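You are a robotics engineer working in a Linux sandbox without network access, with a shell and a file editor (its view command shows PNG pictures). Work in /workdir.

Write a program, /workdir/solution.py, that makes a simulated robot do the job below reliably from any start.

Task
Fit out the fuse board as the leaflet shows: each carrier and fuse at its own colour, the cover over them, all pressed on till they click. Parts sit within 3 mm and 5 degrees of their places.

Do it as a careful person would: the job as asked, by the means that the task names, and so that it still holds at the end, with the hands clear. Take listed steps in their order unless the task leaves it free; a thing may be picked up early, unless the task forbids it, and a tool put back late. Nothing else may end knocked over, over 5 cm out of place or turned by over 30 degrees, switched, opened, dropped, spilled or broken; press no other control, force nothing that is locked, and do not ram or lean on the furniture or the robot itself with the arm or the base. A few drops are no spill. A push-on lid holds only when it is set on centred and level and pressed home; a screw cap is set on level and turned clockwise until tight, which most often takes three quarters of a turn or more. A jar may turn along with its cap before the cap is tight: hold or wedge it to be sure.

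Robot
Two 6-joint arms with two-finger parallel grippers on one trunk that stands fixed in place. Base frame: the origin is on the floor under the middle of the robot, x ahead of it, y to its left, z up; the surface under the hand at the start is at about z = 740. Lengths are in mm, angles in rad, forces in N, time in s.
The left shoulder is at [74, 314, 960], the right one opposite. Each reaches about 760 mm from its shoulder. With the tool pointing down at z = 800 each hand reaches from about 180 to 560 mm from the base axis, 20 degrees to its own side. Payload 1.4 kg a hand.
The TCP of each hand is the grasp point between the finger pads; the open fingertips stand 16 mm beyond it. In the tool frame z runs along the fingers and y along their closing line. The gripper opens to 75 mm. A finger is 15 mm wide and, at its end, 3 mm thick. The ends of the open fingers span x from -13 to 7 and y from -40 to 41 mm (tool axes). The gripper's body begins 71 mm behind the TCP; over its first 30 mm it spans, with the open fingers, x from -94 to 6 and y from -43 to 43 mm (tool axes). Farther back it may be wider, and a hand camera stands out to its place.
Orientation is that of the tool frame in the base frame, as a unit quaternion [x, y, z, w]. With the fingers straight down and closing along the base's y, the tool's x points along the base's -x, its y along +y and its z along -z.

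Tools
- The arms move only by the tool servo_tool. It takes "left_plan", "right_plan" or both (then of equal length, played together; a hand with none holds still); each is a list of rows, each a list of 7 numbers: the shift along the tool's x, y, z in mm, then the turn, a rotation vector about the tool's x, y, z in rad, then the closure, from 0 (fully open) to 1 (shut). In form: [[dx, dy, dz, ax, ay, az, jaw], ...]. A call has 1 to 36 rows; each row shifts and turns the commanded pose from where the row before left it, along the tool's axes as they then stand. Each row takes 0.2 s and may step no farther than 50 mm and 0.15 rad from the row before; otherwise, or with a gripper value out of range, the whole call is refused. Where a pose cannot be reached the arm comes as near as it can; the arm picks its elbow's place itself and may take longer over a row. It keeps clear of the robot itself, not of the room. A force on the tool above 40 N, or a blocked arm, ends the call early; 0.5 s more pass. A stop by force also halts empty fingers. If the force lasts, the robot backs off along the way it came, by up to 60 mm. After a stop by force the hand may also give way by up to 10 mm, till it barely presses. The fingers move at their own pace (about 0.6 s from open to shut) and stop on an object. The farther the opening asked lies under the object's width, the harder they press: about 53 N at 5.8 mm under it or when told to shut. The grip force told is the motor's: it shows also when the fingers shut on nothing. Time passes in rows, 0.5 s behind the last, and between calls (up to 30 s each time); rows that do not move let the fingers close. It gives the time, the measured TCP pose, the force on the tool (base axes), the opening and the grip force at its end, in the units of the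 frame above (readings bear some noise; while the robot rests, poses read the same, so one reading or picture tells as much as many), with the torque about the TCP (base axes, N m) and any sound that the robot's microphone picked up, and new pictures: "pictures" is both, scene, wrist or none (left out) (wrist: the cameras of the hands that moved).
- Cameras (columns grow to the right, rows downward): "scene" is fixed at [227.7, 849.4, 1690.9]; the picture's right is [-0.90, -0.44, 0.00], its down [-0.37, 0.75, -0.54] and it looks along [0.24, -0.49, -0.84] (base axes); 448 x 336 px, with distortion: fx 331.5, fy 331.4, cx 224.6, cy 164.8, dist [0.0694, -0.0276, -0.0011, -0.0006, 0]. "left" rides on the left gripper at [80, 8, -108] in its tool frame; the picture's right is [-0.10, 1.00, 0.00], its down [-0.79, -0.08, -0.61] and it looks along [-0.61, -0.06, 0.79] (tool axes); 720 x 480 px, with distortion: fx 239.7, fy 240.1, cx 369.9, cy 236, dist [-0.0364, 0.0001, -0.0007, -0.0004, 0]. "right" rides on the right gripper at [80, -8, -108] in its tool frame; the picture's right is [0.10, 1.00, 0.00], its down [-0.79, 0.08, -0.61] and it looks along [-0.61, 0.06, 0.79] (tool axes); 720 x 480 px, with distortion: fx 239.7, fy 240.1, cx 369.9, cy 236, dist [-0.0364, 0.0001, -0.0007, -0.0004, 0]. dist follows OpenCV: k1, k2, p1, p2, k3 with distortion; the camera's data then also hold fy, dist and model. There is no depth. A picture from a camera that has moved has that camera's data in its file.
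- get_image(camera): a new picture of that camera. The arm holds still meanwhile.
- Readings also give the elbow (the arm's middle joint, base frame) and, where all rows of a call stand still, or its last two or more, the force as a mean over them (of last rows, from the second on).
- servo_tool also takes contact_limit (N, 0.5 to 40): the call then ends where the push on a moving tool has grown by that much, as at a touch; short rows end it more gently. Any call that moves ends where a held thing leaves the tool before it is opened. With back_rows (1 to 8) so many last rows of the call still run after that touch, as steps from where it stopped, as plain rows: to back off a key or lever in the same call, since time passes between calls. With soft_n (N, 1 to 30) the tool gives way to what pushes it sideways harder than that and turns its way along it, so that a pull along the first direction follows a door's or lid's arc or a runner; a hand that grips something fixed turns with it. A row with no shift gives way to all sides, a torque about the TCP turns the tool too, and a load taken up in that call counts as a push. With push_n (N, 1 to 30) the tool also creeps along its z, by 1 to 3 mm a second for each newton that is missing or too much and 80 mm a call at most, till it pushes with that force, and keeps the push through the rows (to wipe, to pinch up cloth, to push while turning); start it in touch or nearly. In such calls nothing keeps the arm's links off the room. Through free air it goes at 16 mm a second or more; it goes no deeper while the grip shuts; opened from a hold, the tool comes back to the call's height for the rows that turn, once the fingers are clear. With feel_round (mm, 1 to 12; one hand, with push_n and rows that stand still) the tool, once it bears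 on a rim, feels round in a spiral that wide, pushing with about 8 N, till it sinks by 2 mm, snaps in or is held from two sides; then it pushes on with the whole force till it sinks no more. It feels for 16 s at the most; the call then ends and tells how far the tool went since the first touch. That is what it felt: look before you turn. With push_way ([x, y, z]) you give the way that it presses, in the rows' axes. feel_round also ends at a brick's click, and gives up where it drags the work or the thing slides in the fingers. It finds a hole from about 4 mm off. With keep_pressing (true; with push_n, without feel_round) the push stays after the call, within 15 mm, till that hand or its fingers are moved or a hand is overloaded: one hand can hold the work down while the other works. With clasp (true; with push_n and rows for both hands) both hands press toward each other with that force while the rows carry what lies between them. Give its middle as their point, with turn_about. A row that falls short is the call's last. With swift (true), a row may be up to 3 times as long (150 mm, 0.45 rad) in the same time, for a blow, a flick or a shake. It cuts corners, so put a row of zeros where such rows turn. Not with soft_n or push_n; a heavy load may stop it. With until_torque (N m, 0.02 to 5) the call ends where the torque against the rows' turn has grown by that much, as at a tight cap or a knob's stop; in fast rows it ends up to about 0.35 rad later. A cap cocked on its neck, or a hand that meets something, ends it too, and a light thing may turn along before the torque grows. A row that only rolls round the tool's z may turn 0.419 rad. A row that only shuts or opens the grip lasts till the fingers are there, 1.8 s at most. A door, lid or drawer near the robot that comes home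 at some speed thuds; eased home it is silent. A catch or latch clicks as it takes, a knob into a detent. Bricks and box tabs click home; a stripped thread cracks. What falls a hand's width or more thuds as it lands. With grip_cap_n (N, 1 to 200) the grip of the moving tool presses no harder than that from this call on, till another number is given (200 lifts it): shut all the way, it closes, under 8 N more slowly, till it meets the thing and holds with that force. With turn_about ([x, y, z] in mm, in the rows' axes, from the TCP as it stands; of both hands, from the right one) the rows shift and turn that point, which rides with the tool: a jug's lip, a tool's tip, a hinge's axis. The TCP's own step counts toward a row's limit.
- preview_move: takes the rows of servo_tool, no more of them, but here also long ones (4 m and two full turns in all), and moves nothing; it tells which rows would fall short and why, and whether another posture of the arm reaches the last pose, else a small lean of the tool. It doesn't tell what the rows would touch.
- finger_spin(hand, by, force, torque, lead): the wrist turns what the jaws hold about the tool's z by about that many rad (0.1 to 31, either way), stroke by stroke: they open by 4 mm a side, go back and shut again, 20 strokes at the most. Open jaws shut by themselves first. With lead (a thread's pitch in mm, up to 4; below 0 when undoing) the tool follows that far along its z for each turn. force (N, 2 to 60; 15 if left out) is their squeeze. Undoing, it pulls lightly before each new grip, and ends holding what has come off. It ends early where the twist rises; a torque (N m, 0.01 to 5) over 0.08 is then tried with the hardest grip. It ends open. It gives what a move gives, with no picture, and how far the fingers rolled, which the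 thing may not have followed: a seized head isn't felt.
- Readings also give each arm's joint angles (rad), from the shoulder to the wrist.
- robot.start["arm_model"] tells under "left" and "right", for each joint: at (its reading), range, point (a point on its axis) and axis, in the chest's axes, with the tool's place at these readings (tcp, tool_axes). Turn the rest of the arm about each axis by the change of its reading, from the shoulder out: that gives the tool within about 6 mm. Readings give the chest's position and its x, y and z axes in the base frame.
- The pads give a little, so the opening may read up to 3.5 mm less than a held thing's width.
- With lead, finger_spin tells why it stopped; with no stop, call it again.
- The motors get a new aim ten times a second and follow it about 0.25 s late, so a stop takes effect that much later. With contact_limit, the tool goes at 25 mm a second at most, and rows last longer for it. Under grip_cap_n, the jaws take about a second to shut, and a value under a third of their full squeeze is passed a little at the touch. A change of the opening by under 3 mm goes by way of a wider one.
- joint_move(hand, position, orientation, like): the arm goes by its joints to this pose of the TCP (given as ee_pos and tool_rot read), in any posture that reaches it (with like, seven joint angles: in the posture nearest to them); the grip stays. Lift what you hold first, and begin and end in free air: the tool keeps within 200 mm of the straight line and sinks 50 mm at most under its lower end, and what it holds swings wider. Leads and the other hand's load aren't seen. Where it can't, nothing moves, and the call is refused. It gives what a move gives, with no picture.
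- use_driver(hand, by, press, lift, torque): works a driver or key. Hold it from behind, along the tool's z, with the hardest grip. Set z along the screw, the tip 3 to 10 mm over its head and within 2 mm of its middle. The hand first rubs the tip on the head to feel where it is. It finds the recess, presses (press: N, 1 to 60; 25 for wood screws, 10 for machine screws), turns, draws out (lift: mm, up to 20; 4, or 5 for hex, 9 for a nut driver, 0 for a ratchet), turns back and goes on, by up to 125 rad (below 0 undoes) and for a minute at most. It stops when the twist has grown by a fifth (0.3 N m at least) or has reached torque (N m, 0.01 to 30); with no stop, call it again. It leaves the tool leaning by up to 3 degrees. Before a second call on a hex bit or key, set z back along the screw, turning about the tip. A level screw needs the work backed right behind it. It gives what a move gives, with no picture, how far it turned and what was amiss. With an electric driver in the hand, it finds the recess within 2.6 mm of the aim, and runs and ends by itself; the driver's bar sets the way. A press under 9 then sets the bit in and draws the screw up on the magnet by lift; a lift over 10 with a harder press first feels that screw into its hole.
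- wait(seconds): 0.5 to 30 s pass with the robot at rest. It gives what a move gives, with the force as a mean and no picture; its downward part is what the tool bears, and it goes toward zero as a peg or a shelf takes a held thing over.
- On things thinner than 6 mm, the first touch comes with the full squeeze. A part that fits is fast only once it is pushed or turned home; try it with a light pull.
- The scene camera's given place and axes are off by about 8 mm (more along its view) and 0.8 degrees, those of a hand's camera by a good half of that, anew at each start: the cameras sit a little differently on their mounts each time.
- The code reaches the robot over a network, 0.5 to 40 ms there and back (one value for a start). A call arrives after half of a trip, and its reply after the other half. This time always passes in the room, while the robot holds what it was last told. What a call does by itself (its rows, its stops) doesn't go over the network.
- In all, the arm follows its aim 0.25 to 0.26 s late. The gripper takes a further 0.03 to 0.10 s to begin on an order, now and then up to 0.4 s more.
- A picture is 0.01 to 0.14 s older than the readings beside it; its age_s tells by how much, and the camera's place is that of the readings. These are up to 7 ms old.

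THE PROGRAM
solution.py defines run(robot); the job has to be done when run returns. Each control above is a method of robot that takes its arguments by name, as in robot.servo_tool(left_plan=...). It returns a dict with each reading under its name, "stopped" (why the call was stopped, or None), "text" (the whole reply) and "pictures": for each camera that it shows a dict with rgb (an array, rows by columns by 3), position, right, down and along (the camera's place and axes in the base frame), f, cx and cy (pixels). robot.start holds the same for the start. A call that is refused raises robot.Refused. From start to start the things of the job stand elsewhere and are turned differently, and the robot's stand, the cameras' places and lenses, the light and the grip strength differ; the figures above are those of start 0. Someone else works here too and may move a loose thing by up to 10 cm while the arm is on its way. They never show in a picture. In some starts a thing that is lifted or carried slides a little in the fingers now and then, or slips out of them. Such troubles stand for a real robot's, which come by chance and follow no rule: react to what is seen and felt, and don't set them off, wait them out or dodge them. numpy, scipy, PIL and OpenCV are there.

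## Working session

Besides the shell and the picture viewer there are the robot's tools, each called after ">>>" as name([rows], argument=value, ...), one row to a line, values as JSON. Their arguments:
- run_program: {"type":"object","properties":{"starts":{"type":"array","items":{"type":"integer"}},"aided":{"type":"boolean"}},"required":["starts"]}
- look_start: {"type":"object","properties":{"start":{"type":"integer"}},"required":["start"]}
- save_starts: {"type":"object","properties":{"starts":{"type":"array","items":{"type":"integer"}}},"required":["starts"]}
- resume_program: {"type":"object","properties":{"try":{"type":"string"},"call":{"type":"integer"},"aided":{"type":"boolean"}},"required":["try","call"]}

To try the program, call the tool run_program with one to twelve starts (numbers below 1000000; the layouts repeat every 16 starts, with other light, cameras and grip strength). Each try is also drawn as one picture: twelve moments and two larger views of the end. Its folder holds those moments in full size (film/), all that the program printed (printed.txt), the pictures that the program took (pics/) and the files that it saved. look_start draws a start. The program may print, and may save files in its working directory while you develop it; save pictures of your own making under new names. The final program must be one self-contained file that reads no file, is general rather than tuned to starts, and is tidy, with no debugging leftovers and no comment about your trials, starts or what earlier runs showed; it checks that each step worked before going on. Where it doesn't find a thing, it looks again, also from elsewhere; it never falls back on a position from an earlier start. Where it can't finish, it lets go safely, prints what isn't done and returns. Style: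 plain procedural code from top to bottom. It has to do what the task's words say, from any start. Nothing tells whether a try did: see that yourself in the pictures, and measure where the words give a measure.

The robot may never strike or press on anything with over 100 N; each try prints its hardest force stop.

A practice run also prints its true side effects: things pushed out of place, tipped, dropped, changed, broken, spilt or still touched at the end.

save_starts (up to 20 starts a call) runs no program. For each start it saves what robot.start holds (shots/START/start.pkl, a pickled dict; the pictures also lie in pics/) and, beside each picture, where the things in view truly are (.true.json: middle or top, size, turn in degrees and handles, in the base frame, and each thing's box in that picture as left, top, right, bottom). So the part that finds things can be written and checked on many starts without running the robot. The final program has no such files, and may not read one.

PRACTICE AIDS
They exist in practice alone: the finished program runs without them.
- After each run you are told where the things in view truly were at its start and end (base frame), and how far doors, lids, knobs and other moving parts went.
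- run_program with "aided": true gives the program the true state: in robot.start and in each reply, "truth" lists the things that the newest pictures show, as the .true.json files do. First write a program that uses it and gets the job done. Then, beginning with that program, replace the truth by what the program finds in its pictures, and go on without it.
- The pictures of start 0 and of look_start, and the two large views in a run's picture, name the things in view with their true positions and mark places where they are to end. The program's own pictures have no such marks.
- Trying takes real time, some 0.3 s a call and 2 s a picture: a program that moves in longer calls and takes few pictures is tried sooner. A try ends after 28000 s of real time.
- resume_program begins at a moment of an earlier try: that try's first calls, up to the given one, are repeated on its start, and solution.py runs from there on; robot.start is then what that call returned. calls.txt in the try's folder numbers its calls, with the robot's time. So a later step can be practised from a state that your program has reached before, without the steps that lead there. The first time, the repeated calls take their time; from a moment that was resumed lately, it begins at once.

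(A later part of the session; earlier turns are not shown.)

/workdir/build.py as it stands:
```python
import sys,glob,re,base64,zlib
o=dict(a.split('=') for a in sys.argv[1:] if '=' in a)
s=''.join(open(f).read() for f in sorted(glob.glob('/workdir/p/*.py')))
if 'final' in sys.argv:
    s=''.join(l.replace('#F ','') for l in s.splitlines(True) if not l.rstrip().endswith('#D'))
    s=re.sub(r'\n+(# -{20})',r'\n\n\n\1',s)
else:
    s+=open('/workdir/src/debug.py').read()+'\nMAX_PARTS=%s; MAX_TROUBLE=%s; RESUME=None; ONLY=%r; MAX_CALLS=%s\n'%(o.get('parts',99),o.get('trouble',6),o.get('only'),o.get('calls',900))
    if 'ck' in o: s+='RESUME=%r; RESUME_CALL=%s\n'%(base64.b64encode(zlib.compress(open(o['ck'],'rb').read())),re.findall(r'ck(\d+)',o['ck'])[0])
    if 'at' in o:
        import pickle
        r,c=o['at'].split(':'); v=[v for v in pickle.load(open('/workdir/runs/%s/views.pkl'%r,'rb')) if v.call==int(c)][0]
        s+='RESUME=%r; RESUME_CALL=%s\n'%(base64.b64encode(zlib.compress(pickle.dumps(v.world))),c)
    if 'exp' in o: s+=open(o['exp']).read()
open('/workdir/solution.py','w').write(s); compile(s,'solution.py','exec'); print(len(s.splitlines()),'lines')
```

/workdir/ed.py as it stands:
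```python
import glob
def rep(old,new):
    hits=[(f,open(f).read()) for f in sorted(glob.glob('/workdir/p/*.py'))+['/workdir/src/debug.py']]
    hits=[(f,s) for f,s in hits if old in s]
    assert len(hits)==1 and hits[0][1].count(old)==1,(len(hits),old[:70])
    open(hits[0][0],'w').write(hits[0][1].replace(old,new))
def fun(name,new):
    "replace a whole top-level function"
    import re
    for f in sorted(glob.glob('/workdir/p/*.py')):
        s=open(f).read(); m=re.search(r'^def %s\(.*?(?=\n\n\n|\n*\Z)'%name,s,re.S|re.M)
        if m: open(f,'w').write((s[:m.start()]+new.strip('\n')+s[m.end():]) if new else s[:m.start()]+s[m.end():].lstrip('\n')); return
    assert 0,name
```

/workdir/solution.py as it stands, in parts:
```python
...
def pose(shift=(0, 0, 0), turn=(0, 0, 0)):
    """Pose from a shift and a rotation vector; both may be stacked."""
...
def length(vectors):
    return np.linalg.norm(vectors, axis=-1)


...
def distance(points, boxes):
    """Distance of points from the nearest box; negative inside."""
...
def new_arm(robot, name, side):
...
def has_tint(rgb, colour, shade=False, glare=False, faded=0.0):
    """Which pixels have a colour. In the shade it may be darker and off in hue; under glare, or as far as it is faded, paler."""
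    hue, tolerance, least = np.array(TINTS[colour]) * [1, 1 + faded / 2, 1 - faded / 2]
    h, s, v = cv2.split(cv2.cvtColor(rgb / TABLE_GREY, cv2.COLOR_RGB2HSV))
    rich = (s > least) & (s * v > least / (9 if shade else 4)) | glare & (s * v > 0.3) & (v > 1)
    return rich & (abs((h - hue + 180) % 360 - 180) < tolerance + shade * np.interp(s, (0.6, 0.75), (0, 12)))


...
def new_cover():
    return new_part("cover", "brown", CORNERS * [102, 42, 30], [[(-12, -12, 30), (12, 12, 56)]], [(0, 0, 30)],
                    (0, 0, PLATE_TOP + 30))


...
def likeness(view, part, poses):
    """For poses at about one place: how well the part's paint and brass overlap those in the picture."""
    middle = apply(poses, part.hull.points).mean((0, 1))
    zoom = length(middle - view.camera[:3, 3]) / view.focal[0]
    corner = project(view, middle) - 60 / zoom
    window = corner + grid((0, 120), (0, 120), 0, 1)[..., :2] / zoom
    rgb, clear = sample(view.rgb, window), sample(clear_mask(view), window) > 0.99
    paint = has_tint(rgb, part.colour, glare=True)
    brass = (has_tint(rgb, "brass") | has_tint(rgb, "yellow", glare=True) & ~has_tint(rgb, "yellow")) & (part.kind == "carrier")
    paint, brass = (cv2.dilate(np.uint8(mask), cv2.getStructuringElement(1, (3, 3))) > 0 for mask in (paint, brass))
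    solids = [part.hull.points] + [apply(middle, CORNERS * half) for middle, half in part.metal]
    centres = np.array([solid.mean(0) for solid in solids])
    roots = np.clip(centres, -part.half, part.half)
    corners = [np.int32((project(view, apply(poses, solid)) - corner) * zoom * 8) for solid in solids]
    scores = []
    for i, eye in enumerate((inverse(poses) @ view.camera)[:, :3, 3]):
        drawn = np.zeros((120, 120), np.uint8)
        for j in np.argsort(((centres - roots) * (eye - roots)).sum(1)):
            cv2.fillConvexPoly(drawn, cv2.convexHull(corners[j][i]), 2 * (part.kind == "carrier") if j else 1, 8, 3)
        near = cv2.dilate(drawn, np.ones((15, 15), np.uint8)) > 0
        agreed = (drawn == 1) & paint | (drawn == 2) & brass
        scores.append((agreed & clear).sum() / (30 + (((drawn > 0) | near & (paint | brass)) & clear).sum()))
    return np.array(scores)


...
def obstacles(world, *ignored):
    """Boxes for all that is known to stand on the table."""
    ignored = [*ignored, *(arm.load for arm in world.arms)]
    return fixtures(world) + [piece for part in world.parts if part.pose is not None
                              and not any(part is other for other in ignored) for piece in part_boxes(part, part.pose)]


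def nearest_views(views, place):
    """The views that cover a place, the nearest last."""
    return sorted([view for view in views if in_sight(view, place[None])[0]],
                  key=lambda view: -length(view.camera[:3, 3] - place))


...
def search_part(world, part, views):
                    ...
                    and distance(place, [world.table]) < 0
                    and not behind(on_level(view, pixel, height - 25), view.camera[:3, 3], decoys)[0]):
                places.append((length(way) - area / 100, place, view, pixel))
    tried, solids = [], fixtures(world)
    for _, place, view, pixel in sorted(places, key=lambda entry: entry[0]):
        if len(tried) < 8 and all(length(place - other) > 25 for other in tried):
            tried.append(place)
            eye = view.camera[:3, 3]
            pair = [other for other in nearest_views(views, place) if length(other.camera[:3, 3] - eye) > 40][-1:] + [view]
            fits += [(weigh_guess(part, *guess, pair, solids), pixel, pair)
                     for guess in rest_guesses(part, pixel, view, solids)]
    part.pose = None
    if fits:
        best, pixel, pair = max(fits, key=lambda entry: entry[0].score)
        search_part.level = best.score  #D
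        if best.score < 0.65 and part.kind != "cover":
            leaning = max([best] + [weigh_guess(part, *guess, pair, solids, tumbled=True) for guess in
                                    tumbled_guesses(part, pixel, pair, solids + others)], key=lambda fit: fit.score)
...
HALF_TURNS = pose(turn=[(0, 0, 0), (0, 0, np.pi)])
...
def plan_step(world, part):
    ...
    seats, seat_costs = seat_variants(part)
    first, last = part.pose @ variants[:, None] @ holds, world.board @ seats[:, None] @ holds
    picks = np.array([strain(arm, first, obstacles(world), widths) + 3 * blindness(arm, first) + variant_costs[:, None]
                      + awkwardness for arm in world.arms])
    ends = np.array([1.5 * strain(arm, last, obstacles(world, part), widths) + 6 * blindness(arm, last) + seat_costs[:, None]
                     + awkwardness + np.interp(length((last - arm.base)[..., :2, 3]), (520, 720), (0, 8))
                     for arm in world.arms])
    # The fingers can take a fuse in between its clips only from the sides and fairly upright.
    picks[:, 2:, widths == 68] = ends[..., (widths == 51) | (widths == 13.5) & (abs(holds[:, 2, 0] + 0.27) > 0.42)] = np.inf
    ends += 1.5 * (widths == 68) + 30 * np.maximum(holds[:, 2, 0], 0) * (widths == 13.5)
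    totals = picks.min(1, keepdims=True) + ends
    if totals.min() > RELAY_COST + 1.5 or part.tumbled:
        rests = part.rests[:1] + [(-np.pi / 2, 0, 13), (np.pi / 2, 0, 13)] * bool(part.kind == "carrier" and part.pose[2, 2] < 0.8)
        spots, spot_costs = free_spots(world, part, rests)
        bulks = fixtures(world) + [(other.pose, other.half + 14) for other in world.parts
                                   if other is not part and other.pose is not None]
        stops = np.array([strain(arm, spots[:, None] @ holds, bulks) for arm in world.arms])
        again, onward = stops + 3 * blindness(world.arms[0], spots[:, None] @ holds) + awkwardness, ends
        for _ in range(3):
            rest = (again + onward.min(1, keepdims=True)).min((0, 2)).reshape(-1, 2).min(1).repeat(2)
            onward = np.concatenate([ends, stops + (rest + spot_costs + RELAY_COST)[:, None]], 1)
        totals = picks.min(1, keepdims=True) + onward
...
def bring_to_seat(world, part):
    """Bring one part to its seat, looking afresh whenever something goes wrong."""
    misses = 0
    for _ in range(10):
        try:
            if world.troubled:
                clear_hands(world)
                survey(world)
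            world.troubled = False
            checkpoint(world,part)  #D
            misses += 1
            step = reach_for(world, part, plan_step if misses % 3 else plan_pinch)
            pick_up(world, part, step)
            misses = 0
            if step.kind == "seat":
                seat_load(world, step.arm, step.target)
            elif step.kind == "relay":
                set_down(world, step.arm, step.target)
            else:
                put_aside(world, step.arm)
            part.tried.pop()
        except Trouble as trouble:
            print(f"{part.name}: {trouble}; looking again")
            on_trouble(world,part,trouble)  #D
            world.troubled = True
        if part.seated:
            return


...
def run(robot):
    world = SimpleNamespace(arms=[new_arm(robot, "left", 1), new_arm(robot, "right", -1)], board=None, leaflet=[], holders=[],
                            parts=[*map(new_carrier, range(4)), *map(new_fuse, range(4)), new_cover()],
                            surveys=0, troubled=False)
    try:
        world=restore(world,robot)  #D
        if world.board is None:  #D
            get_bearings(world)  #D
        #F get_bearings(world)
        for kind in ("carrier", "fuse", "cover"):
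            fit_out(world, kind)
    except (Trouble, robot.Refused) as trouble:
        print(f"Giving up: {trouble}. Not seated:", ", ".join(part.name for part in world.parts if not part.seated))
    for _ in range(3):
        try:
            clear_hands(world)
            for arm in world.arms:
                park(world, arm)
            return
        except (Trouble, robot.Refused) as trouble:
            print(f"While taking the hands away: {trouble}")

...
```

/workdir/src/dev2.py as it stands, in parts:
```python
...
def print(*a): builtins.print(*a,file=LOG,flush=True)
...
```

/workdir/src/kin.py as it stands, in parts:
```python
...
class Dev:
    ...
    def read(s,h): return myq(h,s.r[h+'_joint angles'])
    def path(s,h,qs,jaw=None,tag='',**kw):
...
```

```bash
cd /workdir; cat > e31.py <<'EOF'
from ed import *
rep('''        except Trouble as trouble:
            print(f"{part.name}''','''        except (Trouble, ValueError) as trouble:
            print(f"{part.name}''')
rep('''    except (Trouble, robot.Refused) as trouble:
        print(f"Giving up''','''    except (Trouble, ValueError, robot.Refused) as trouble:
        print(f"Giving up''')
rep('''        except (Trouble, robot.Refused) as trouble:
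            print(f"While''','''        except (Trouble, ValueError, robot.Refused) as trouble:
            print(f"While''')
rep('''    """Which pixels have a colour. In the shade it may be darker and off in hue; under glare, or as far as it is faded, paler."""''',
'''    """Which pixels have a colour. In the shade it may be darker and off in hue; under glare or faded, paler."""''')
EOF
python3 e31.py; python3 build.py final; cat > chk.py <<'EOF'
import ast,re,builtins,symtable
s=open('solution.py').read(); t=ast.parse(s)
loads={n.id for n in ast.walk(t) if isinstance(n,ast.Name) and isinstance(n.ctx,ast.Load)}
top=symtable.symtable(s,'s','exec'); names={x.get_name() for x in top.get_symbols() if x.is_assigned() or x.is_imported() or x.is_namespace()}
print('unused globals',names-loads-{'run'})
def walk(tb):
    for x in tb.get_symbols():
        if x.is_global() and x.get_name() not in names and not hasattr(builtins,x.get_name()): print('undefined',tb.get_name(),x.get_name())
    for c in tb.get_children(): walk(c)
walk(top)
for f in ast.walk(t):
    if isinstance(f,ast.FunctionDef):
        L={n.id for n in ast.walk(f) if isinstance(n,ast.Name) and isinstance(n.ctx,ast.Load)}; S={n.id for n in ast.walk(f) if isinstance(n,ast.Name) and isinstance(n.ctx,ast.Store)}|{a.arg for a in f.args.args}
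        if S-L-{'_'}: print('unused local',f.name,S-L-{'_'})
A={n.attr for n in ast.walk(t) if isinstance(n,ast.Attribute) and isinstance(n.ctx,ast.Load)}
print('attrs never read',{n.attr for n in ast.walk(t) if isinstance(n,ast.Attribute) and isinstance(n.ctx,ast.Store)}-A, {k.arg for n in ast.walk(t) if isinstance(n,ast.Call) and getattr(n.func,'id','')=='SimpleNamespace' for k in n.keywords}-A)
print('long',[(i+1,len(l)) for i,l in enumerate(s.splitlines()) if len(l)>125]); print(re.findall(r'.*(?:dbg|truth|#D|#F|open\(|STATE).*',s))
EOF
python3 chk.py; tail -32 solution.py
```

```text
1767 lines
unused globals set()
attrs never read set() {None}
long [(734, 128), (941, 126), (1066, 126), (1074, 127), (1100, 131), (1467, 128), (1751, 126)]
[]
            return


def fit_out(world, kind):
    """Seat all parts of one kind, the farthest seats first; one that will not go on is tried again after the rest."""
    parts = sorted((part for part in world.parts if part.kind == kind),
                   key=lambda part: -min(length((world.board @ part.seat - arm.base)[:3, 3]) for arm in world.arms))
    for part in parts * 3:
        if not part.seated:
            bring_to_seat(world, part)
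    if not all(part.seated for part in parts):
        raise Trouble(f"a {kind} could not be seated")


def run(robot):
    world = SimpleNamespace(arms=[new_arm(robot, "left", 1), new_arm(robot, "right", -1)], board=None, leaflet=[], holders=[],
                            parts=[*map(new_carrier, range(4)), *map(new_fuse, range(4)), new_cover()],
                            surveys=0, troubled=False)
    try:
        get_bearings(world)
        for kind in ("carrier", "fuse", "cover"):
            fit_out(world, kind)
    except (Trouble, ValueError, robot.Refused) as trouble:
        print(f"Giving up: {trouble}. Not seated:", ", ".join(part.name for part in world.parts if not part.seated))
    for _ in range(3):
        try:
            clear_hands(world)
            for arm in world.arms:
                park(world, arm)
            return
        except (Trouble, ValueError, robot.Refused) as trouble:
            print(f"While taking the hands away: {trouble}")
```

```bash
cd /workdir; cat > e32.py <<'EOF'
from ed import *
rep('''    brass = (has_tint(rgb, "brass") | has_tint(rgb, "yellow", glare=True) & ~has_tint(rgb, "yellow")) & (part.kind == "carrier")
''','''    glints = has_tint(rgb, "yellow", glare=True) & ~has_tint(rgb, "yellow")
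    brass = (has_tint(rgb, "brass") | glints) & (part.kind == "carrier")
''')
rep('''            pair = [other for other in nearest_views(views, place) if length(other.camera[:3, 3] - eye) > 40][-1:] + [view]
''','''            elsewhere = [other for other in nearest_views(views, place) if length(other.camera[:3, 3] - eye) > 40]
            pair = elsewhere[-1:] + [view]
''')
rep('''    picks[:, 2:, widths == 68] = ends[..., (widths == 51) | (widths == 13.5) & (abs(holds[:, 2, 0] + 0.27) > 0.42)] = np.inf
''','''    ends[..., (widths == 51) | (widths == 13.5) & (abs(holds[:, 2, 0] + 0.27) > 0.42)] = np.inf
    picks[:, 2:, widths == 68] = np.inf
''')
rep('''        rests = part.rests[:1] + [(-np.pi / 2, 0, 13), (np.pi / 2, 0, 13)] * bool(part.kind == "carrier" and part.pose[2, 2] < 0.8)
''','''        toppled = bool(part.kind == "carrier" and part.pose[2, 2] < 0.8)
        rests = part.rests[:1] + [(-np.pi / 2, 0, 13), (np.pi / 2, 0, 13)] * toppled
''')
rep('''    world = SimpleNamespace(arms=[new_arm(robot, "left", 1), new_arm(robot, "right", -1)], board=None, leaflet=[], holders=[],
                            parts=[*map(new_carrier, range(4)), *map(new_fuse, range(4)), new_cover()],
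                            surveys=0, troubled=False)''','''    world = SimpleNamespace(arms=[new_arm(robot, "left", 1), new_arm(robot, "right", -1)],
                            parts=[*map(new_carrier, range(4)), *map(new_fuse, range(4)), new_cover()],
                            board=None, leaflet=[], holders=[], surveys=0, troubled=False)''')
EOF
python3 e32.py; python3 build.py final; python3 chk.py; awk 'length>125' solution.py
```

```text
1771 lines
unused globals set()
attrs never read set() {None}
long [(942, 126), (1068, 126), (1076, 127), (1471, 128)]
[]
    decoys = [(T, half + 4) for T, half in others + world.leaflet] + [(pose(place), np.array([21, 21, 4])) for place in marks]
    return (part.seat @ pose(turn=np.outer(rolls, X))[:, None] @ HALF_TURNS).reshape(-1, 4, 4), np.repeat(1.5 * abs(rolls), 2)
    margin = np.minimum(distance(outline, obstacles(world, part)), 0.6 * (overhang - distance(outline, [world.table]))).min(-1)
    """Draw a load that is held by the tips, far out, toward the shoulder just clear of the table, as far as the way is free."""
```

```bash
cd /workdir; cat > e33.py <<'EOF'
from ed import *
rep('''    decoys = [(T, half + 4) for T, half in others + world.leaflet] + [(pose(place), np.array([21, 21, 4])) for place in marks]
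''','''    decoys = [(T, half + 4) for T, half in others + world.leaflet]
    decoys += [(pose(place), np.array([21, 21, 4])) for place in marks]
''')
rep('''    return (part.seat @ pose(turn=np.outer(rolls, X))[:, None] @ HALF_TURNS).reshape(-1, 4, 4), np.repeat(1.5 * abs(rolls), 2)
''','''    seats = part.seat @ pose(turn=np.outer(rolls, X))[:, None] @ HALF_TURNS
    return seats.reshape(-1, 4, 4), np.repeat(1.5 * abs(rolls), 2)
''')
rep('''    margin = np.minimum(distance(outline, obstacles(world, part)), 0.6 * (overhang - distance(outline, [world.table]))).min(-1)
''','''    from_edge = overhang - distance(outline, [world.table])
    margin = np.minimum(distance(outline, obstacles(world, part)), 0.6 * from_edge).min(-1)
''')
rep('''    """Draw a load that is held by the tips, far out, toward the shoulder just clear of the table, as far as the way is free."""''',
'''    """Draw a load that is pinched far out toward the shoulder, just clear of the table, as far as the way is free."""''')
EOF
python3 e33.py; python3 build.py final; python3 chk.py; cp solution.py src/final_v2.py
```

```text
1774 lines
unused globals set()
attrs never read set() {None}
long []
[]
```

>>> run_program(starts=[200,201,202,203,204,205,206,207,208,209,210,211], aided=false)

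```text
start 200: the program ran to its end; ended at 798 s after 376 calls; force stops 0; side effects: none; picture: runs/061_start200/film.png
truly, at the start (base frame, mm): slate fuse board middle [477.0, 240.0, 758.0], turned -116.0 degrees; green fuse carrier middle [377.0, 486.0, 769.0], turned -97.0 degrees; green fuse middle [365.0, -5.0, 757.0], turned -90.0 degrees; yellow fuse carrier middle [515.0, 559.0, 761.0], turned -76.0 degrees; yellow fuse middle [262.0, -114.0, 747.0], turned 53.0 degrees; red fuse carrier middle [370.0, 426.0, 769.0], turned -97.0 degrees; red fuse middle [270.0, 145.0, 747.0], turned -102.0 degrees; blue fuse carrier middle [385.0, 545.0, 769.0], turned -97.0 degrees; blue fuse middle [275.0, 61.0, 747.0], turned 45.0 degrees; clear fuse cover middle [510.0, -34.0, 783.0], turned -72.0 degrees; fuse holder middle [365.0, -30.0, 747.0], turned -90.0 degrees; carrier holder middle [381.0, 516.0, 751.0], turned -97.0 degrees
truly, at the end (base frame, mm): slate fuse board middle [477.0, 240.0, 758.0], turned -116.0 degrees; green fuse carrier middle [521.0, 309.0, 784.0], turned -116.0 degrees; green fuse middle [521.0, 309.0, 804.0], turned -116.0 degrees; yellow fuse carrier middle [498.0, 260.0, 784.0], turned -116.0 degrees; yellow fuse middle [498.0, 260.0, 804.0], turned -116.0 degrees; red fuse carrier middle [474.0, 212.0, 784.0], turned -116.0 degrees; red fuse middle [474.0, 212.0, 804.0], turned -116.0 degrees; blue fuse carrier middle [450.0, 163.0, 784.0], turned -116.0 degrees; blue fuse middle [450.0, 163.0, 804.0], turned 64.0 degrees; clear fuse cover middle [486.0, 236.0, 802.0], turned -116.0 degrees; carrier holder middle [381.0, 516.0, 751.0], turned -97.0 degrees
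yellow fuse: it is no longer where it was; looking again

start 201: the program ran to its end; ended at 1556 s after 699 calls; force stops 0; side effects: none; picture: runs/061_start201/film.png
truly, at the start (base frame, mm): slate fuse board middle [391.0, 194.0, 758.0], turned 46.0 degrees; green fuse carrier middle [493.0, 464.0, 769.0], turned -107.0 degrees; green fuse middle [258.0, -54.0, 747.0], turned -79.0 degrees; yellow fuse carrier middle [445.0, 599.0, 753.0], turned -176.0 degrees; yellow fuse middle [268.0, -223.0, 747.0], turned 98.0 degrees; red fuse carrier middle [476.0, 406.0, 769.0], turned -107.0 degrees; red fuse middle [240.0, 2.0, 747.0], turned 175.0 degrees; blue fuse carrier middle [510.0, 521.0, 769.0], turned -107.0 degrees; blue fuse middle [267.0, -157.0, 747.0], turned -149.0 degrees; clear fuse cover middle [467.0, -133.0, 783.0], turned -90.0 degrees; fuse holder middle [365.0, -80.0, 747.0], turned -90.0 degrees; carrier holder middle [502.0, 492.0, 751.0], turned -107.0 degrees
truly, at the end (base frame, mm): slate fuse board middle [391.0, 194.0, 758.0], turned 46.0 degrees; green fuse carrier middle [328.0, 143.0, 784.0], turned -134.0 degrees; green fuse middle [328.0, 143.0, 804.0], turned 46.0 degrees; yellow fuse carrier middle [365.0, 182.0, 784.0], turned 46.0 degrees; yellow fuse middle [365.0, 182.0, 804.0], turned -134.0 degrees; red fuse carrier middle [403.0, 221.0, 784.0], turned -134.0 degrees; red fuse middle [402.0, 221.0, 805.0], turned -134.0 degrees; blue fuse carrier middle [440.0, 259.0, 784.0], turned -134.0 degrees; blue fuse middle [441.0, 259.0, 804.0], turned -134.0 degrees; clear fuse cover middle [384.0, 201.0, 802.0], turned -134.0 degrees
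yellow carrier: it has shifted between the fingers; looking again
yellow carrier: it slipped out of the fingers; looking again
yellow carrier: it slipped out of the fingers; looking again

start 202: the program ran to its end; ended at 2606 s after 1343 calls; force stops 0; side effects: none; picture: runs/061_start202/film.png
truly, at the start (base frame, mm): slate fuse board middle [516.0, 269.0, 758.0], turned -6.0 degrees; green fuse carrier middle [429.0, 493.0, 761.0], turned 3.0 degrees; green fuse middle [437.0, 72.0, 747.0], turned 119.0 degrees; yellow fuse carrier middle [644.0, 755.0, 761.0], turned 63.0 degrees; yellow fuse middle [504.0, -123.0, 747.0], turned 130.0 degrees; red fuse carrier middle [498.0, 474.0, 761.0], turned 86.0 degrees; red fuse middle [436.0, 128.0, 747.0], turned -57.0 degrees; blue fuse carrier middle [637.0, 533.0, 769.0], turned -70.0 degrees; blue fuse middle [420.0, -51.0, 747.0], turned 102.0 degrees; clear fuse cover middle [673.0, 51.0, 783.0], turned 80.0 degrees; fuse holder middle [515.0, 20.0, 747.0], turned -90.0 degrees
truly, at the end (base frame, mm): slate fuse board middle [516.0, 269.0, 758.0], turned -6.0 degrees; green fuse carrier middle [436.0, 286.0, 784.0], turned -6.0 degrees; green fuse middle [436.0, 287.0, 804.0], turned 174.0 degrees; yellow fuse carrier middle [490.0, 282.0, 784.0], turned 174.0 degrees; yellow fuse middle [490.0, 282.0, 804.0], turned -6.0 degrees; red fuse carrier middle [544.0, 275.0, 784.0], turned 174.0 degrees; red fuse middle [544.0, 276.0, 804.0], turned -6.0 degrees; blue fuse carrier middle [597.0, 270.0, 784.0], turned 174.0 degrees; blue fuse middle [598.0, 271.0, 804.0], turned 174.0 degrees; clear fuse cover middle [517.0, 278.0, 802.0], turned -6.0 degrees
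yellow carrier: it is no longer where it was; looking again
yellow carrier: the fingers did not close on it squarely; looking again
yellow carrier: it did not click home; looking again
yellow carrier: it did not click home; looking again
yellow carrier: it did not click home; looking again
yellow carrier: it did not click home; looking again

start 203: the program ran to its end; ended at 1105 s after 526 calls; force stops 0; side effects: none; picture: runs/061_start203/film.png
truly, at the start (base frame, mm): slate fuse board middle [499.0, 253.0, 758.0], turned -95.0 degrees; green fuse carrier middle [489.0, 518.0, 769.0], turned -112.0 degrees; green fuse middle [554.0, -6.0, 747.0], turned -132.0 degrees; yellow fuse carrier middle [576.0, 674.0, 753.0], turned -113.0 degrees; yellow fuse middle [371.0, -77.0, 747.0], turned 71.0 degrees; red fuse carrier middle [466.0, 463.0, 769.0], turned -112.0 degrees; red fuse middle [360.0, 125.0, 747.0], turned -10.0 degrees; blue fuse carrier middle [511.0, 574.0, 769.0], turned -112.0 degrees; blue fuse middle [400.0, 8.0, 747.0], turned -30.0 degrees; clear fuse cover middle [725.0, -4.0, 783.0], turned -98.0 degrees; carrier holder middle [500.0, 546.0, 751.0], turned -112.0 degrees
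truly, at the end (base frame, mm): slate fuse board middle [499.0, 253.0, 758.0], turned -95.0 degrees; green fuse carrier middle [515.0, 333.0, 784.0], turned -95.0 degrees; green fuse middle [515.0, 332.0, 804.0], turned -95.0 degrees; yellow fuse carrier middle [510.0, 279.0, 784.0], turned -95.0 degrees; yellow fuse middle [509.0, 279.0, 804.0], turned 85.0 degrees; red fuse carrier middle [505.0, 225.0, 784.0], turned -95.0 degrees; red fuse middle [504.0, 225.0, 804.0], turned 85.0 degrees; blue fuse carrier middle [500.0, 171.0, 784.0], turned -95.0 degrees; blue fuse middle [500.0, 171.0, 804.0], turned 85.0 degrees; clear fuse cover middle [508.0, 252.0, 802.0], turned -95.0 degrees
yellow carrier: it is no longer where it was; looking again

start 204: the program ran to its end; ended at 1127 s after 548 calls; force stops 0; side effects: none; picture: runs/061_start204/film.png
truly, at the start (base frame, mm): slate fuse board middle [519.0, 161.0, 758.0], turned 91.0 degrees; green fuse carrier middle [466.0, 396.0, 769.0], turned -94.0 degrees; green fuse middle [458.0, -140.0, 757.0], turned -101.0 degrees; yellow fuse carrier middle [492.0, 616.0, 761.0], turned 78.0 degrees; yellow fuse middle [353.0, -215.0, 747.0], turned -115.0 degrees; red fuse carrier middle [462.0, 336.0, 769.0], turned -94.0 degrees; red fuse middle [332.0, 46.0, 747.0], turned 73.0 degrees; blue fuse carrier middle [471.0, 455.0, 769.0], turned -94.0 degrees; blue fuse middle [448.0, -187.0, 757.0], turned -101.0 degrees; clear fuse cover middle [628.0, -102.0, 783.0], turned 76.0 degrees; fuse holder middle [453.0, -165.0, 747.0], turned -101.0 degrees; carrier holder middle [469.0, 425.0, 751.0], turned -94.0 degrees
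truly, at the end (base frame, mm): slate fuse board middle [519.0, 161.0, 758.0], turned 91.0 degrees; green fuse carrier middle [511.0, 80.0, 784.0], turned -89.0 degrees; green fuse middle [510.0, 80.0, 804.0], turned 91.0 degrees; yellow fuse carrier middle [510.0, 134.0, 784.0], turned 91.0 degrees; yellow fuse middle [509.0, 134.0, 804.0], turned 91.0 degrees; red fuse carrier middle [509.0, 188.0, 784.0], turned -89.0 degrees; red fuse middle [509.0, 188.0, 804.0], turned 91.0 degrees; blue fuse carrier middle [508.0, 242.0, 784.0], turned -89.0 degrees; blue fuse middle [508.0, 242.0, 804.0], turned 91.0 degrees; clear fuse cover middle [510.0, 161.0, 802.0], turned 91.0 degrees; carrier holder middle [469.0, 425.0, 751.0], turned -94.0 degrees; fuse holder middle [453.0, -164.0, 747.0], turned -101.0 degrees
green fuse: it is no longer where it was; looking again

start 205: the program ran to its end; ended at 1130 s after 545 calls; force stops 0; side effects: none; picture: runs/061_start205/film.png
truly, at the start (base frame, mm): slate fuse board middle [570.0, 157.0, 758.0], turned -168.0 degrees; green fuse carrier middle [477.0, 407.0, 769.0], turned -86.0 degrees; green fuse middle [517.0, -53.0, 757.0], turned -89.0 degrees; yellow fuse carrier middle [619.0, 630.0, 761.0], turned 159.0 degrees; yellow fuse middle [422.0, -109.0, 747.0], turned -123.0 degrees; red fuse carrier middle [481.0, 347.0, 769.0], turned -86.0 degrees; red fuse middle [432.0, 14.0, 747.0], turned -178.0 degrees; blue fuse carrier middle [429.0, 459.0, 768.0], turned 103.0 degrees; blue fuse middle [517.0, -101.0, 757.0], turned -89.0 degrees; clear fuse cover middle [662.0, -169.0, 783.0], turned 66.0 degrees; fuse holder middle [517.0, -77.0, 747.0], turned -89.0 degrees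; carrier holder middle [475.0, 437.0, 751.0], turned -86.0 degrees
truly, at the end (base frame, mm): slate fuse board middle [570.0, 157.0, 758.0], turned -169.0 degrees; green fuse carrier middle [652.0, 164.0, 784.0], turned -169.0 degrees; green fuse middle [651.0, 165.0, 804.0], turned 12.0 degrees; yellow fuse carrier middle [599.0, 154.0, 784.0], turned 11.0 degrees; yellow fuse middle [598.0, 155.0, 804.0], turned -169.0 degrees; red fuse carrier middle [546.0, 142.0, 784.0], turned -169.0 degrees; red fuse middle [546.0, 143.0, 804.0], turned -169.0 degrees; blue fuse carrier middle [493.0, 132.0, 784.0], turned 11.0 degrees; blue fuse middle [493.0, 132.0, 804.0], turned 11.0 degrees; clear fuse cover middle [572.0, 148.0, 802.0], turned -169.0 degrees; carrier holder middle [475.0, 437.0, 751.0], turned -86.0 degrees

start 206: the program ran to its end; ended at 1055 s after 488 calls; force stops 0; side effects: none; picture: runs/061_start206/film.png
truly, at the start (base frame, mm): slate fuse board middle [497.0, 134.0, 758.0], turned 106.0 degrees; green fuse carrier middle [568.0, 426.0, 769.0], turned -85.0 degrees; green fuse middle [427.0, -110.0, 757.0], turned -81.0 degrees; yellow fuse carrier middle [505.0, 625.0, 761.0], turned 64.0 degrees; yellow fuse middle [516.0, -341.0, 747.0], turned 151.0 degrees; red fuse carrier middle [574.0, 366.0, 769.0], turned -85.0 degrees; red fuse middle [420.0, -62.0, 757.0], turned -81.0 degrees; blue fuse carrier middle [343.0, 476.0, 761.0], turned -124.0 degrees; blue fuse middle [305.0, -112.0, 747.0], turned -76.0 degrees; clear fuse cover middle [574.0, -157.0, 783.0], turned -71.0 degrees; fuse holder middle [431.0, -134.0, 747.0], turned -81.0 degrees; carrier holder middle [566.0, 456.0, 751.0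], turned -85.0 degrees
truly, at the end (base frame, mm): slate fuse board middle [497.0, 134.0, 758.0], turned 106.0 degrees; green fuse carrier middle [511.0, 53.0, 784.0], turned -74.0 degrees; green fuse middle [510.0, 53.0, 804.0], turned 106.0 degrees; yellow fuse carrier middle [496.0, 105.0, 784.0], turned 106.0 degrees; yellow fuse middle [495.0, 105.0, 804.0], turned -74.0 degrees; red fuse carrier middle [481.0, 157.0, 784.0], turned -74.0 degrees; red fuse middle [480.0, 157.0, 804.0], turned -74.0 degrees; blue fuse carrier middle [465.0, 209.0, 784.0], turned -74.0 degrees; blue fuse middle [465.0, 209.0, 804.0], turned -74.0 degrees; clear fuse cover middle [488.0, 131.0, 802.0], turned -74.0 degrees
cover: it slipped out of the fingers; looking again

start 207: the program ran to its end; ended at 876 s after 417 calls; force stops 0; side effects: none; picture: runs/061_start207/film.png
truly, at the start (base frame, mm): slate fuse board middle [434.0, 273.0, 758.0], turned -170.0 degrees; green fuse carrier middle [409.0, 490.0, 769.0], turned -84.0 degrees; green fuse middle [302.0, -38.0, 757.0], turned -67.0 degrees; yellow fuse carrier middle [508.0, 601.0, 761.0], turned -4.0 degrees; yellow fuse middle [339.0, -126.0, 757.0], turned -67.0 degrees; red fuse carrier middle [512.0, 431.0, 761.0], turned 159.0 degrees; red fuse middle [478.0, 105.0, 747.0], turned -54.0 degrees; blue fuse carrier middle [403.0, 550.0, 769.0], turned -84.0 degrees; blue fuse middle [321.0, -82.0, 757.0], turned -67.0 degrees; clear fuse cover middle [628.0, -34.0, 783.0], turned 134.0 degrees; fuse holder middle [312.0, -60.0, 747.0], turned -67.0 degrees; carrier holder middle [406.0, 520.0, 751.0], turned -84.0 degrees
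truly, at the end (base frame, mm): slate fuse board middle [434.0, 273.0, 758.0], turned -170.0 degrees; green fuse carrier middle [515.0, 277.0, 784.0], turned -170.0 degrees; green fuse middle [515.0, 277.0, 804.0], turned -170.0 degrees; yellow fuse carrier middle [462.0, 268.0, 784.0], turned -170.0 degrees; yellow fuse middle [462.0, 269.0, 804.0], turned 10.0 degrees; red fuse carrier middle [409.0, 259.0, 784.0], turned 10.0 degrees; red fuse middle [409.0, 259.0, 804.0], turned -170.0 degrees; blue fuse carrier middle [356.0, 249.0, 784.0], turned -170.0 degrees; blue fuse middle [356.0, 248.0, 804.0], turned -170.0 degrees; clear fuse cover middle [435.0, 263.0, 802.0], turned -170.0 degrees; carrier holder middle [406.0, 520.0, 751.0], turned -84.0 degrees

start 208: the program ran to its end; ended at 826 s after 394 calls; force stops 0; side effects: none; picture: runs/061_start208/film.png
truly, at the start (base frame, mm): slate fuse board middle [442.0, 283.0, 758.0], turned 15.0 degrees; green fuse carrier middle [414.0, 485.0, 769.0], turned -101.0 degrees; green fuse middle [354.0, -16.0, 757.0], turned -85.0 degrees; yellow fuse carrier middle [341.0, 657.0, 761.0], turned 56.0 degrees; yellow fuse middle [532.0, -21.0, 747.0], turned 67.0 degrees; red fuse carrier middle [451.0, 423.0, 769.0], turned -92.0 degrees; red fuse middle [342.0, 131.0, 747.0], turned -51.0 degrees; blue fuse carrier middle [496.0, 540.0, 769.0], turned -97.0 degrees; blue fuse middle [359.0, -64.0, 757.0], turned -85.0 degrees; clear fuse cover middle [604.0, -140.0, 783.0], turned -22.0 degrees; fuse holder middle [357.0, -41.0, 747.0], turned -85.0 degrees; carrier holder middle [455.0, 512.0, 751.0], turned -92.0 degrees
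truly, at the end (base frame, mm): slate fuse board middle [442.0, 283.0, 758.0], turned 15.0 degrees; green fuse carrier middle [361.0, 271.0, 784.0], turned -165.0 degrees; green fuse middle [362.0, 270.0, 804.0], turned -165.0 degrees; yellow fuse carrier middle [413.0, 285.0, 784.0], turned 15.0 degrees; yellow fuse middle [414.0, 284.0, 804.0], turned 15.0 degrees; red fuse carrier middle [466.0, 299.0, 784.0], turned -165.0 degrees; red fuse middle [466.0, 299.0, 804.0], turned -165.0 degrees; blue fuse carrier middle [518.0, 313.0, 784.0], turned -165.0 degrees; blue fuse middle [518.0, 314.0, 804.0], turned -165.0 degrees; clear fuse cover middle [440.0, 292.0, 802.0], turned 15.0 degrees; carrier holder middle [455.0, 512.0, 751.0], turned -92.0 degrees

start 209: the program ran to its end; ended at 948 s after 450 calls; force stops 0; side effects: none; picture: runs/061_start209/film.png
truly, at the start (base frame, mm): slate fuse board middle [511.0, 257.0, 758.0], turned 26.0 degrees; green fuse carrier middle [481.0, 576.0, 769.0], turned -77.0 degrees; green fuse middle [347.0, 30.0, 747.0], turned -86.0 degrees; yellow fuse carrier middle [635.0, 566.0, 761.0], turned -117.0 degrees; yellow fuse middle [407.0, -113.0, 747.0], turned 95.0 degrees; red fuse carrier middle [562.0, 438.0, 761.0], turned 80.0 degrees; red fuse middle [368.0, 81.0, 747.0], turned 51.0 degrees; blue fuse carrier middle [468.0, 634.0, 769.0], turned -77.0 degrees; blue fuse middle [472.0, 1.0, 757.0], turned -95.0 degrees; clear fuse cover middle [618.0, 14.0, 783.0], turned -79.0 degrees; carrier holder middle [475.0, 605.0, 751.0], turned -77.0 degrees; fuse holder middle [474.0, 25.0, 747.0], turned -95.0 degrees
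truly, at the end (base frame, mm): slate fuse board middle [511.0, 257.0, 758.0], turned 26.0 degrees; green fuse carrier middle [433.0, 230.0, 784.0], turned -154.0 degrees; green fuse middle [433.0, 231.0, 804.0], turned -154.0 degrees; yellow fuse carrier middle [482.0, 254.0, 784.0], turned 26.0 degrees; yellow fuse middle [482.0, 253.0, 804.0], turned 26.0 degrees; red fuse carrier middle [530.0, 278.0, 784.0], turned 26.0 degrees; red fuse middle [530.0, 278.0, 804.0], turned 26.0 degrees; blue fuse carrier middle [579.0, 302.0, 784.0], turned -154.0 degrees; blue fuse middle [579.0, 301.0, 804.0], turned -154.0 degrees; clear fuse cover middle [506.0, 265.0, 802.0], turned -154.0 degrees

start 210: the program ran to its end; ended at 1216 s after 575 calls; force stops 0; side effects: none; picture: runs/061_start210/film.png
truly, at the start (base frame, mm): slate fuse board middle [560.0, 152.0, 758.0], turned -89.0 degrees; green fuse carrier middle [594.0, 446.0, 769.0], turned -95.0 degrees; green fuse middle [515.0, -105.0, 757.0], turned -90.0 degrees; yellow fuse carrier middle [465.0, 459.0, 761.0], turned 127.0 degrees; yellow fuse middle [427.0, -252.0, 747.0], turned -93.0 degrees; red fuse carrier middle [554.0, 376.0, 769.0], turned -140.0 degrees; red fuse middle [428.0, 87.0, 747.0], turned 42.0 degrees; blue fuse carrier middle [598.0, 506.0, 769.0], turned -95.0 degrees; blue fuse middle [421.0, -191.0, 747.0], turned -81.0 degrees; clear fuse cover middle [644.0, -210.0, 783.0], turned -101.0 degrees; fuse holder middle [515.0, -130.0, 747.0], turned -90.0 degrees; carrier holder middle [596.0, 476.0, 751.0], turned -95.0 degrees
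truly, at the end (base frame, mm): slate fuse board middle [560.0, 152.0, 758.0], turned -89.0 degrees; green fuse carrier middle [567.0, 233.0, 784.0], turned -89.0 degrees; green fuse middle [567.0, 233.0, 804.0], turned 91.0 degrees; yellow fuse carrier middle [568.0, 179.0, 784.0], turned 91.0 degrees; yellow fuse middle [567.0, 179.0, 804.0], turned 91.0 degrees; red fuse carrier middle [569.0, 125.0, 784.0], turned -89.0 degrees; red fuse middle [569.0, 125.0, 804.0], turned 91.0 degrees; blue fuse carrier middle [570.0, 71.0, 784.0], turned -89.0 degrees; blue fuse middle [571.0, 71.0, 804.0], turned 91.0 degrees; clear fuse cover middle [569.0, 152.0, 802.0], turned -89.0 degrees
red carrier: it slipped out of the fingers; looking again
blue fuse: it is no longer where it was; looking again

start 211: the program ran to its end; ended at 1462 s after 754 calls; force stops 0; side effects: none; picture: runs/061_start211/film.png
truly, at the start (base frame, mm): slate fuse board middle [651.0, 199.0, 758.0], turned 106.0 degrees; green fuse carrier middle [454.0, 439.0, 769.0], turned -104.0 degrees; green fuse middle [449.0, 14.0, 747.0], turned -170.0 degrees; yellow fuse carrier middle [747.0, 580.0, 761.0], turned 105.0 degrees; yellow fuse middle [425.0, -143.0, 747.0], turned -16.0 degrees; red fuse carrier middle [440.0, 381.0, 769.0], turned -104.0 degrees; red fuse middle [444.0, 100.0, 747.0], turned -78.0 degrees; blue fuse carrier middle [666.0, 383.0, 761.0], turned 70.0 degrees; blue fuse middle [515.0, -103.0, 757.0], turned -90.0 degrees; clear fuse cover middle [685.0, -175.0, 783.0], turned 29.0 degrees; fuse holder middle [515.0, -80.0, 747.0], turned -90.0 degrees; carrier holder middle [462.0, 468.0, 751.0], turned -104.0 degrees
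truly, at the end (base frame, mm): slate fuse board middle [651.0, 199.0, 758.0], turned 106.0 degrees; green fuse carrier middle [664.0, 119.0, 784.0], turned -74.0 degrees; green fuse middle [663.0, 118.0, 804.0], turned -74.0 degrees; yellow fuse carrier middle [650.0, 171.0, 784.0], turned -74.0 degrees; yellow fuse middle [650.0, 171.0, 804.0], turned 106.0 degrees; red fuse carrier middle [634.0, 222.0, 784.0], turned -74.0 degrees; red fuse middle [633.0, 222.0, 804.0], turned -74.0 degrees; blue fuse carrier middle [619.0, 274.0, 784.0], turned 106.0 degrees; blue fuse middle [619.0, 274.0, 804.0], turned 106.0 degrees; clear fuse cover middle [642.0, 196.0, 802.0], turned 106.0 degrees; carrier holder middle [462.0, 468.0, 751.0], turned -104.0 degrees
blue fuse: it is no longer where it was; looking again
```

View /workdir/runs/061_start202/film.png

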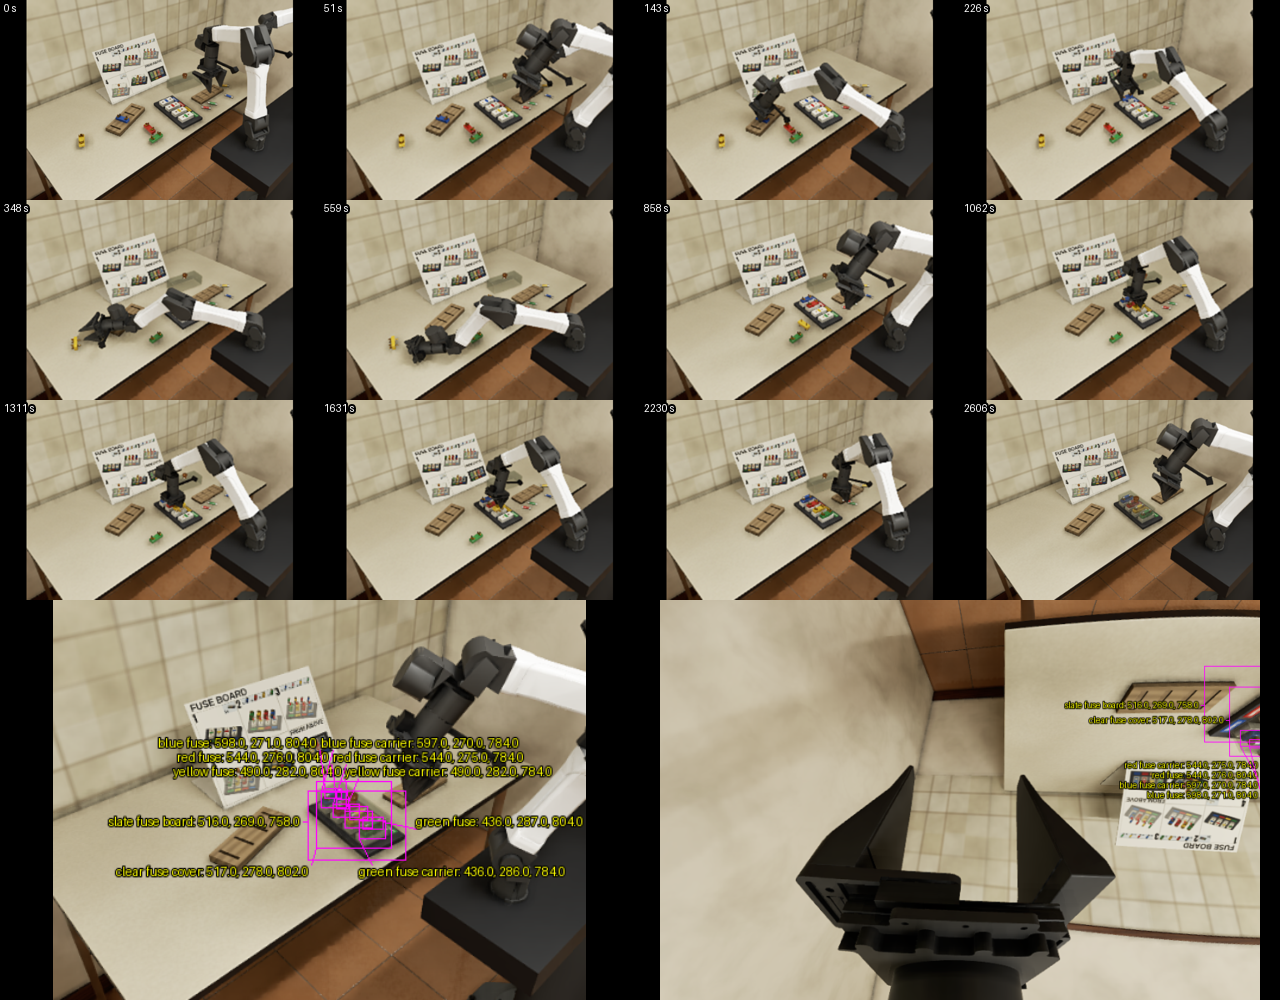

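```bash
cd /workdir; ls runs/061_start202; ls runs/061_start202/pics | wc -l; cat > t88.py <<'EOF'
import glob,cv2,sys,numpy as np,os
F=[f for f in sorted(glob.glob('runs/%s/pics/*.png'%sys.argv[1])) if not os.path.basename(f).startswith('000')]; a,b,n=map(int,sys.argv[2:5]); ims=[]
for i in np.linspace(a,min(b,len(F)-1),n).astype(int):
    im=cv2.resize(cv2.imread(F[i])[70:330,230:490],(200,200),interpolation=cv2.INTER_AREA); cv2.putText(im,str(i),(3,13),0,.45,(255,0,255),1); ims.append(im)
while len(ims)%7: ims.append(ims[0]*0)
cv2.imwrite('v/a.png',np.vstack([np.hstack(ims[i:i+7]) for i in range(0,len(ims),7)])); print(len(F))
EOF
python3 t88.py 061_start202 55 340 28
```

```text
calls.txt
film
film.png
pics
printed.txt
solution.py
964
479
```

View /workdir/v/a.png

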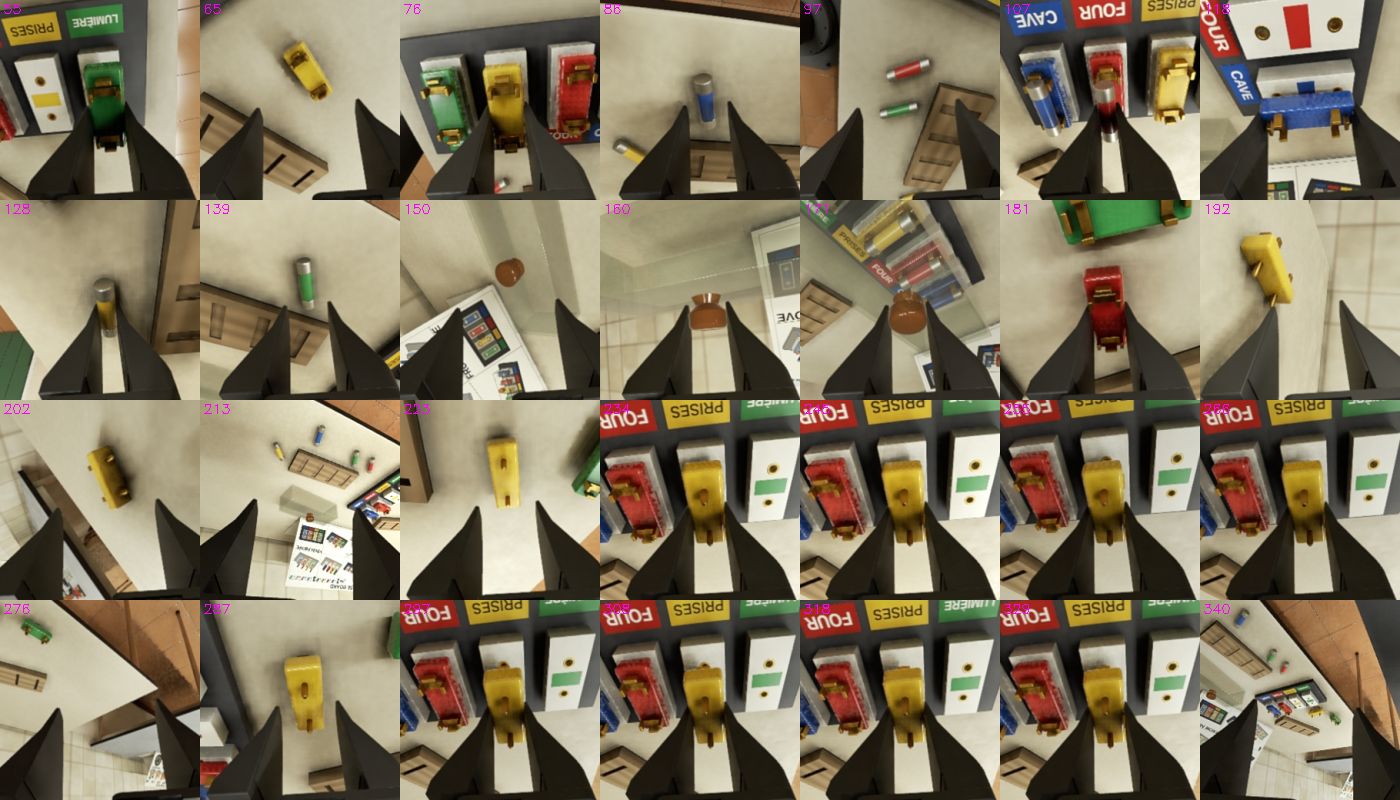

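```bash
cd /workdir; ls runs/061_start202/pics/*.png | grep -v /000_ | sed -n '200,226p;276,290p' | xargs -n1 basename | tr '\n' ' '; sed -i 's/sorted(glob.glob(run+.\/pics\/\*.png.))/sorted(glob.glob(run+"\/pics\/*.png"),key=lambda f:int(os.path.basename(f).split("_")[0]))/' dev.py; grep -n "def views_of" -A2 dev.py | cut -c1-260; sed -i "s/sorted(glob.glob('runs\/%s\/pics\/\*.png'%sys.argv\[1\]))/sorted(glob.glob('runs\/%s\/pics\/*.png'%sys.argv[1]),key=lambda f:int(os.path.basename(f).split('_')[0]))/; s/cv2.putText(im,str(i)/cv2.putText(im,os.path.basename(F[i])/" t88.py; python3 t88.py 061_start202 52 106 28; sed -n 1,3p runs/061_start202/calls.txt | cut -c1-200
```

```text
213_right.png 215_right.png 217_right.png 221_left.png 224_left.png 228_left.png 230_left.png 238_left.png 241_left.png 251_left.png 253_left.png 256_left.png 258_left.png 261_right.png 263_right.png 265_right.png 269_left.png 272_left.png 276_left.png 278_left.png 282_left.png 285_left.png 304_left.png 307_left.png 309_left.png 310_left.png 312_left.png 442_left.png 460_left.png 461_left.png 463_left.png 465_left.png 467_left.png 470_right.png 472_right.png 474_right.png 478_left.png 480_left.png 482_left.png 484_left.png 488_left.png 491_left.png 53:def views_of(run):
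54-    run=glob.glob('/workdir/runs/'+run)[0]; V=pickle.load(open(run+'/views.pkl','rb')); files=[f for f in sorted(glob.glob(run+"/pics/*.png"),key=lambda f:int(os.path.basename(f).split("_")[0])) if not os.path.basename(f).startswith('000')]
55-    for v in V: v.file=files[v.pic-1+len(files)-V[-1].pic]
479
1 6.2 s servo_tool
2 12.7 s servo_tool
3 14.8 s servo_tool
```

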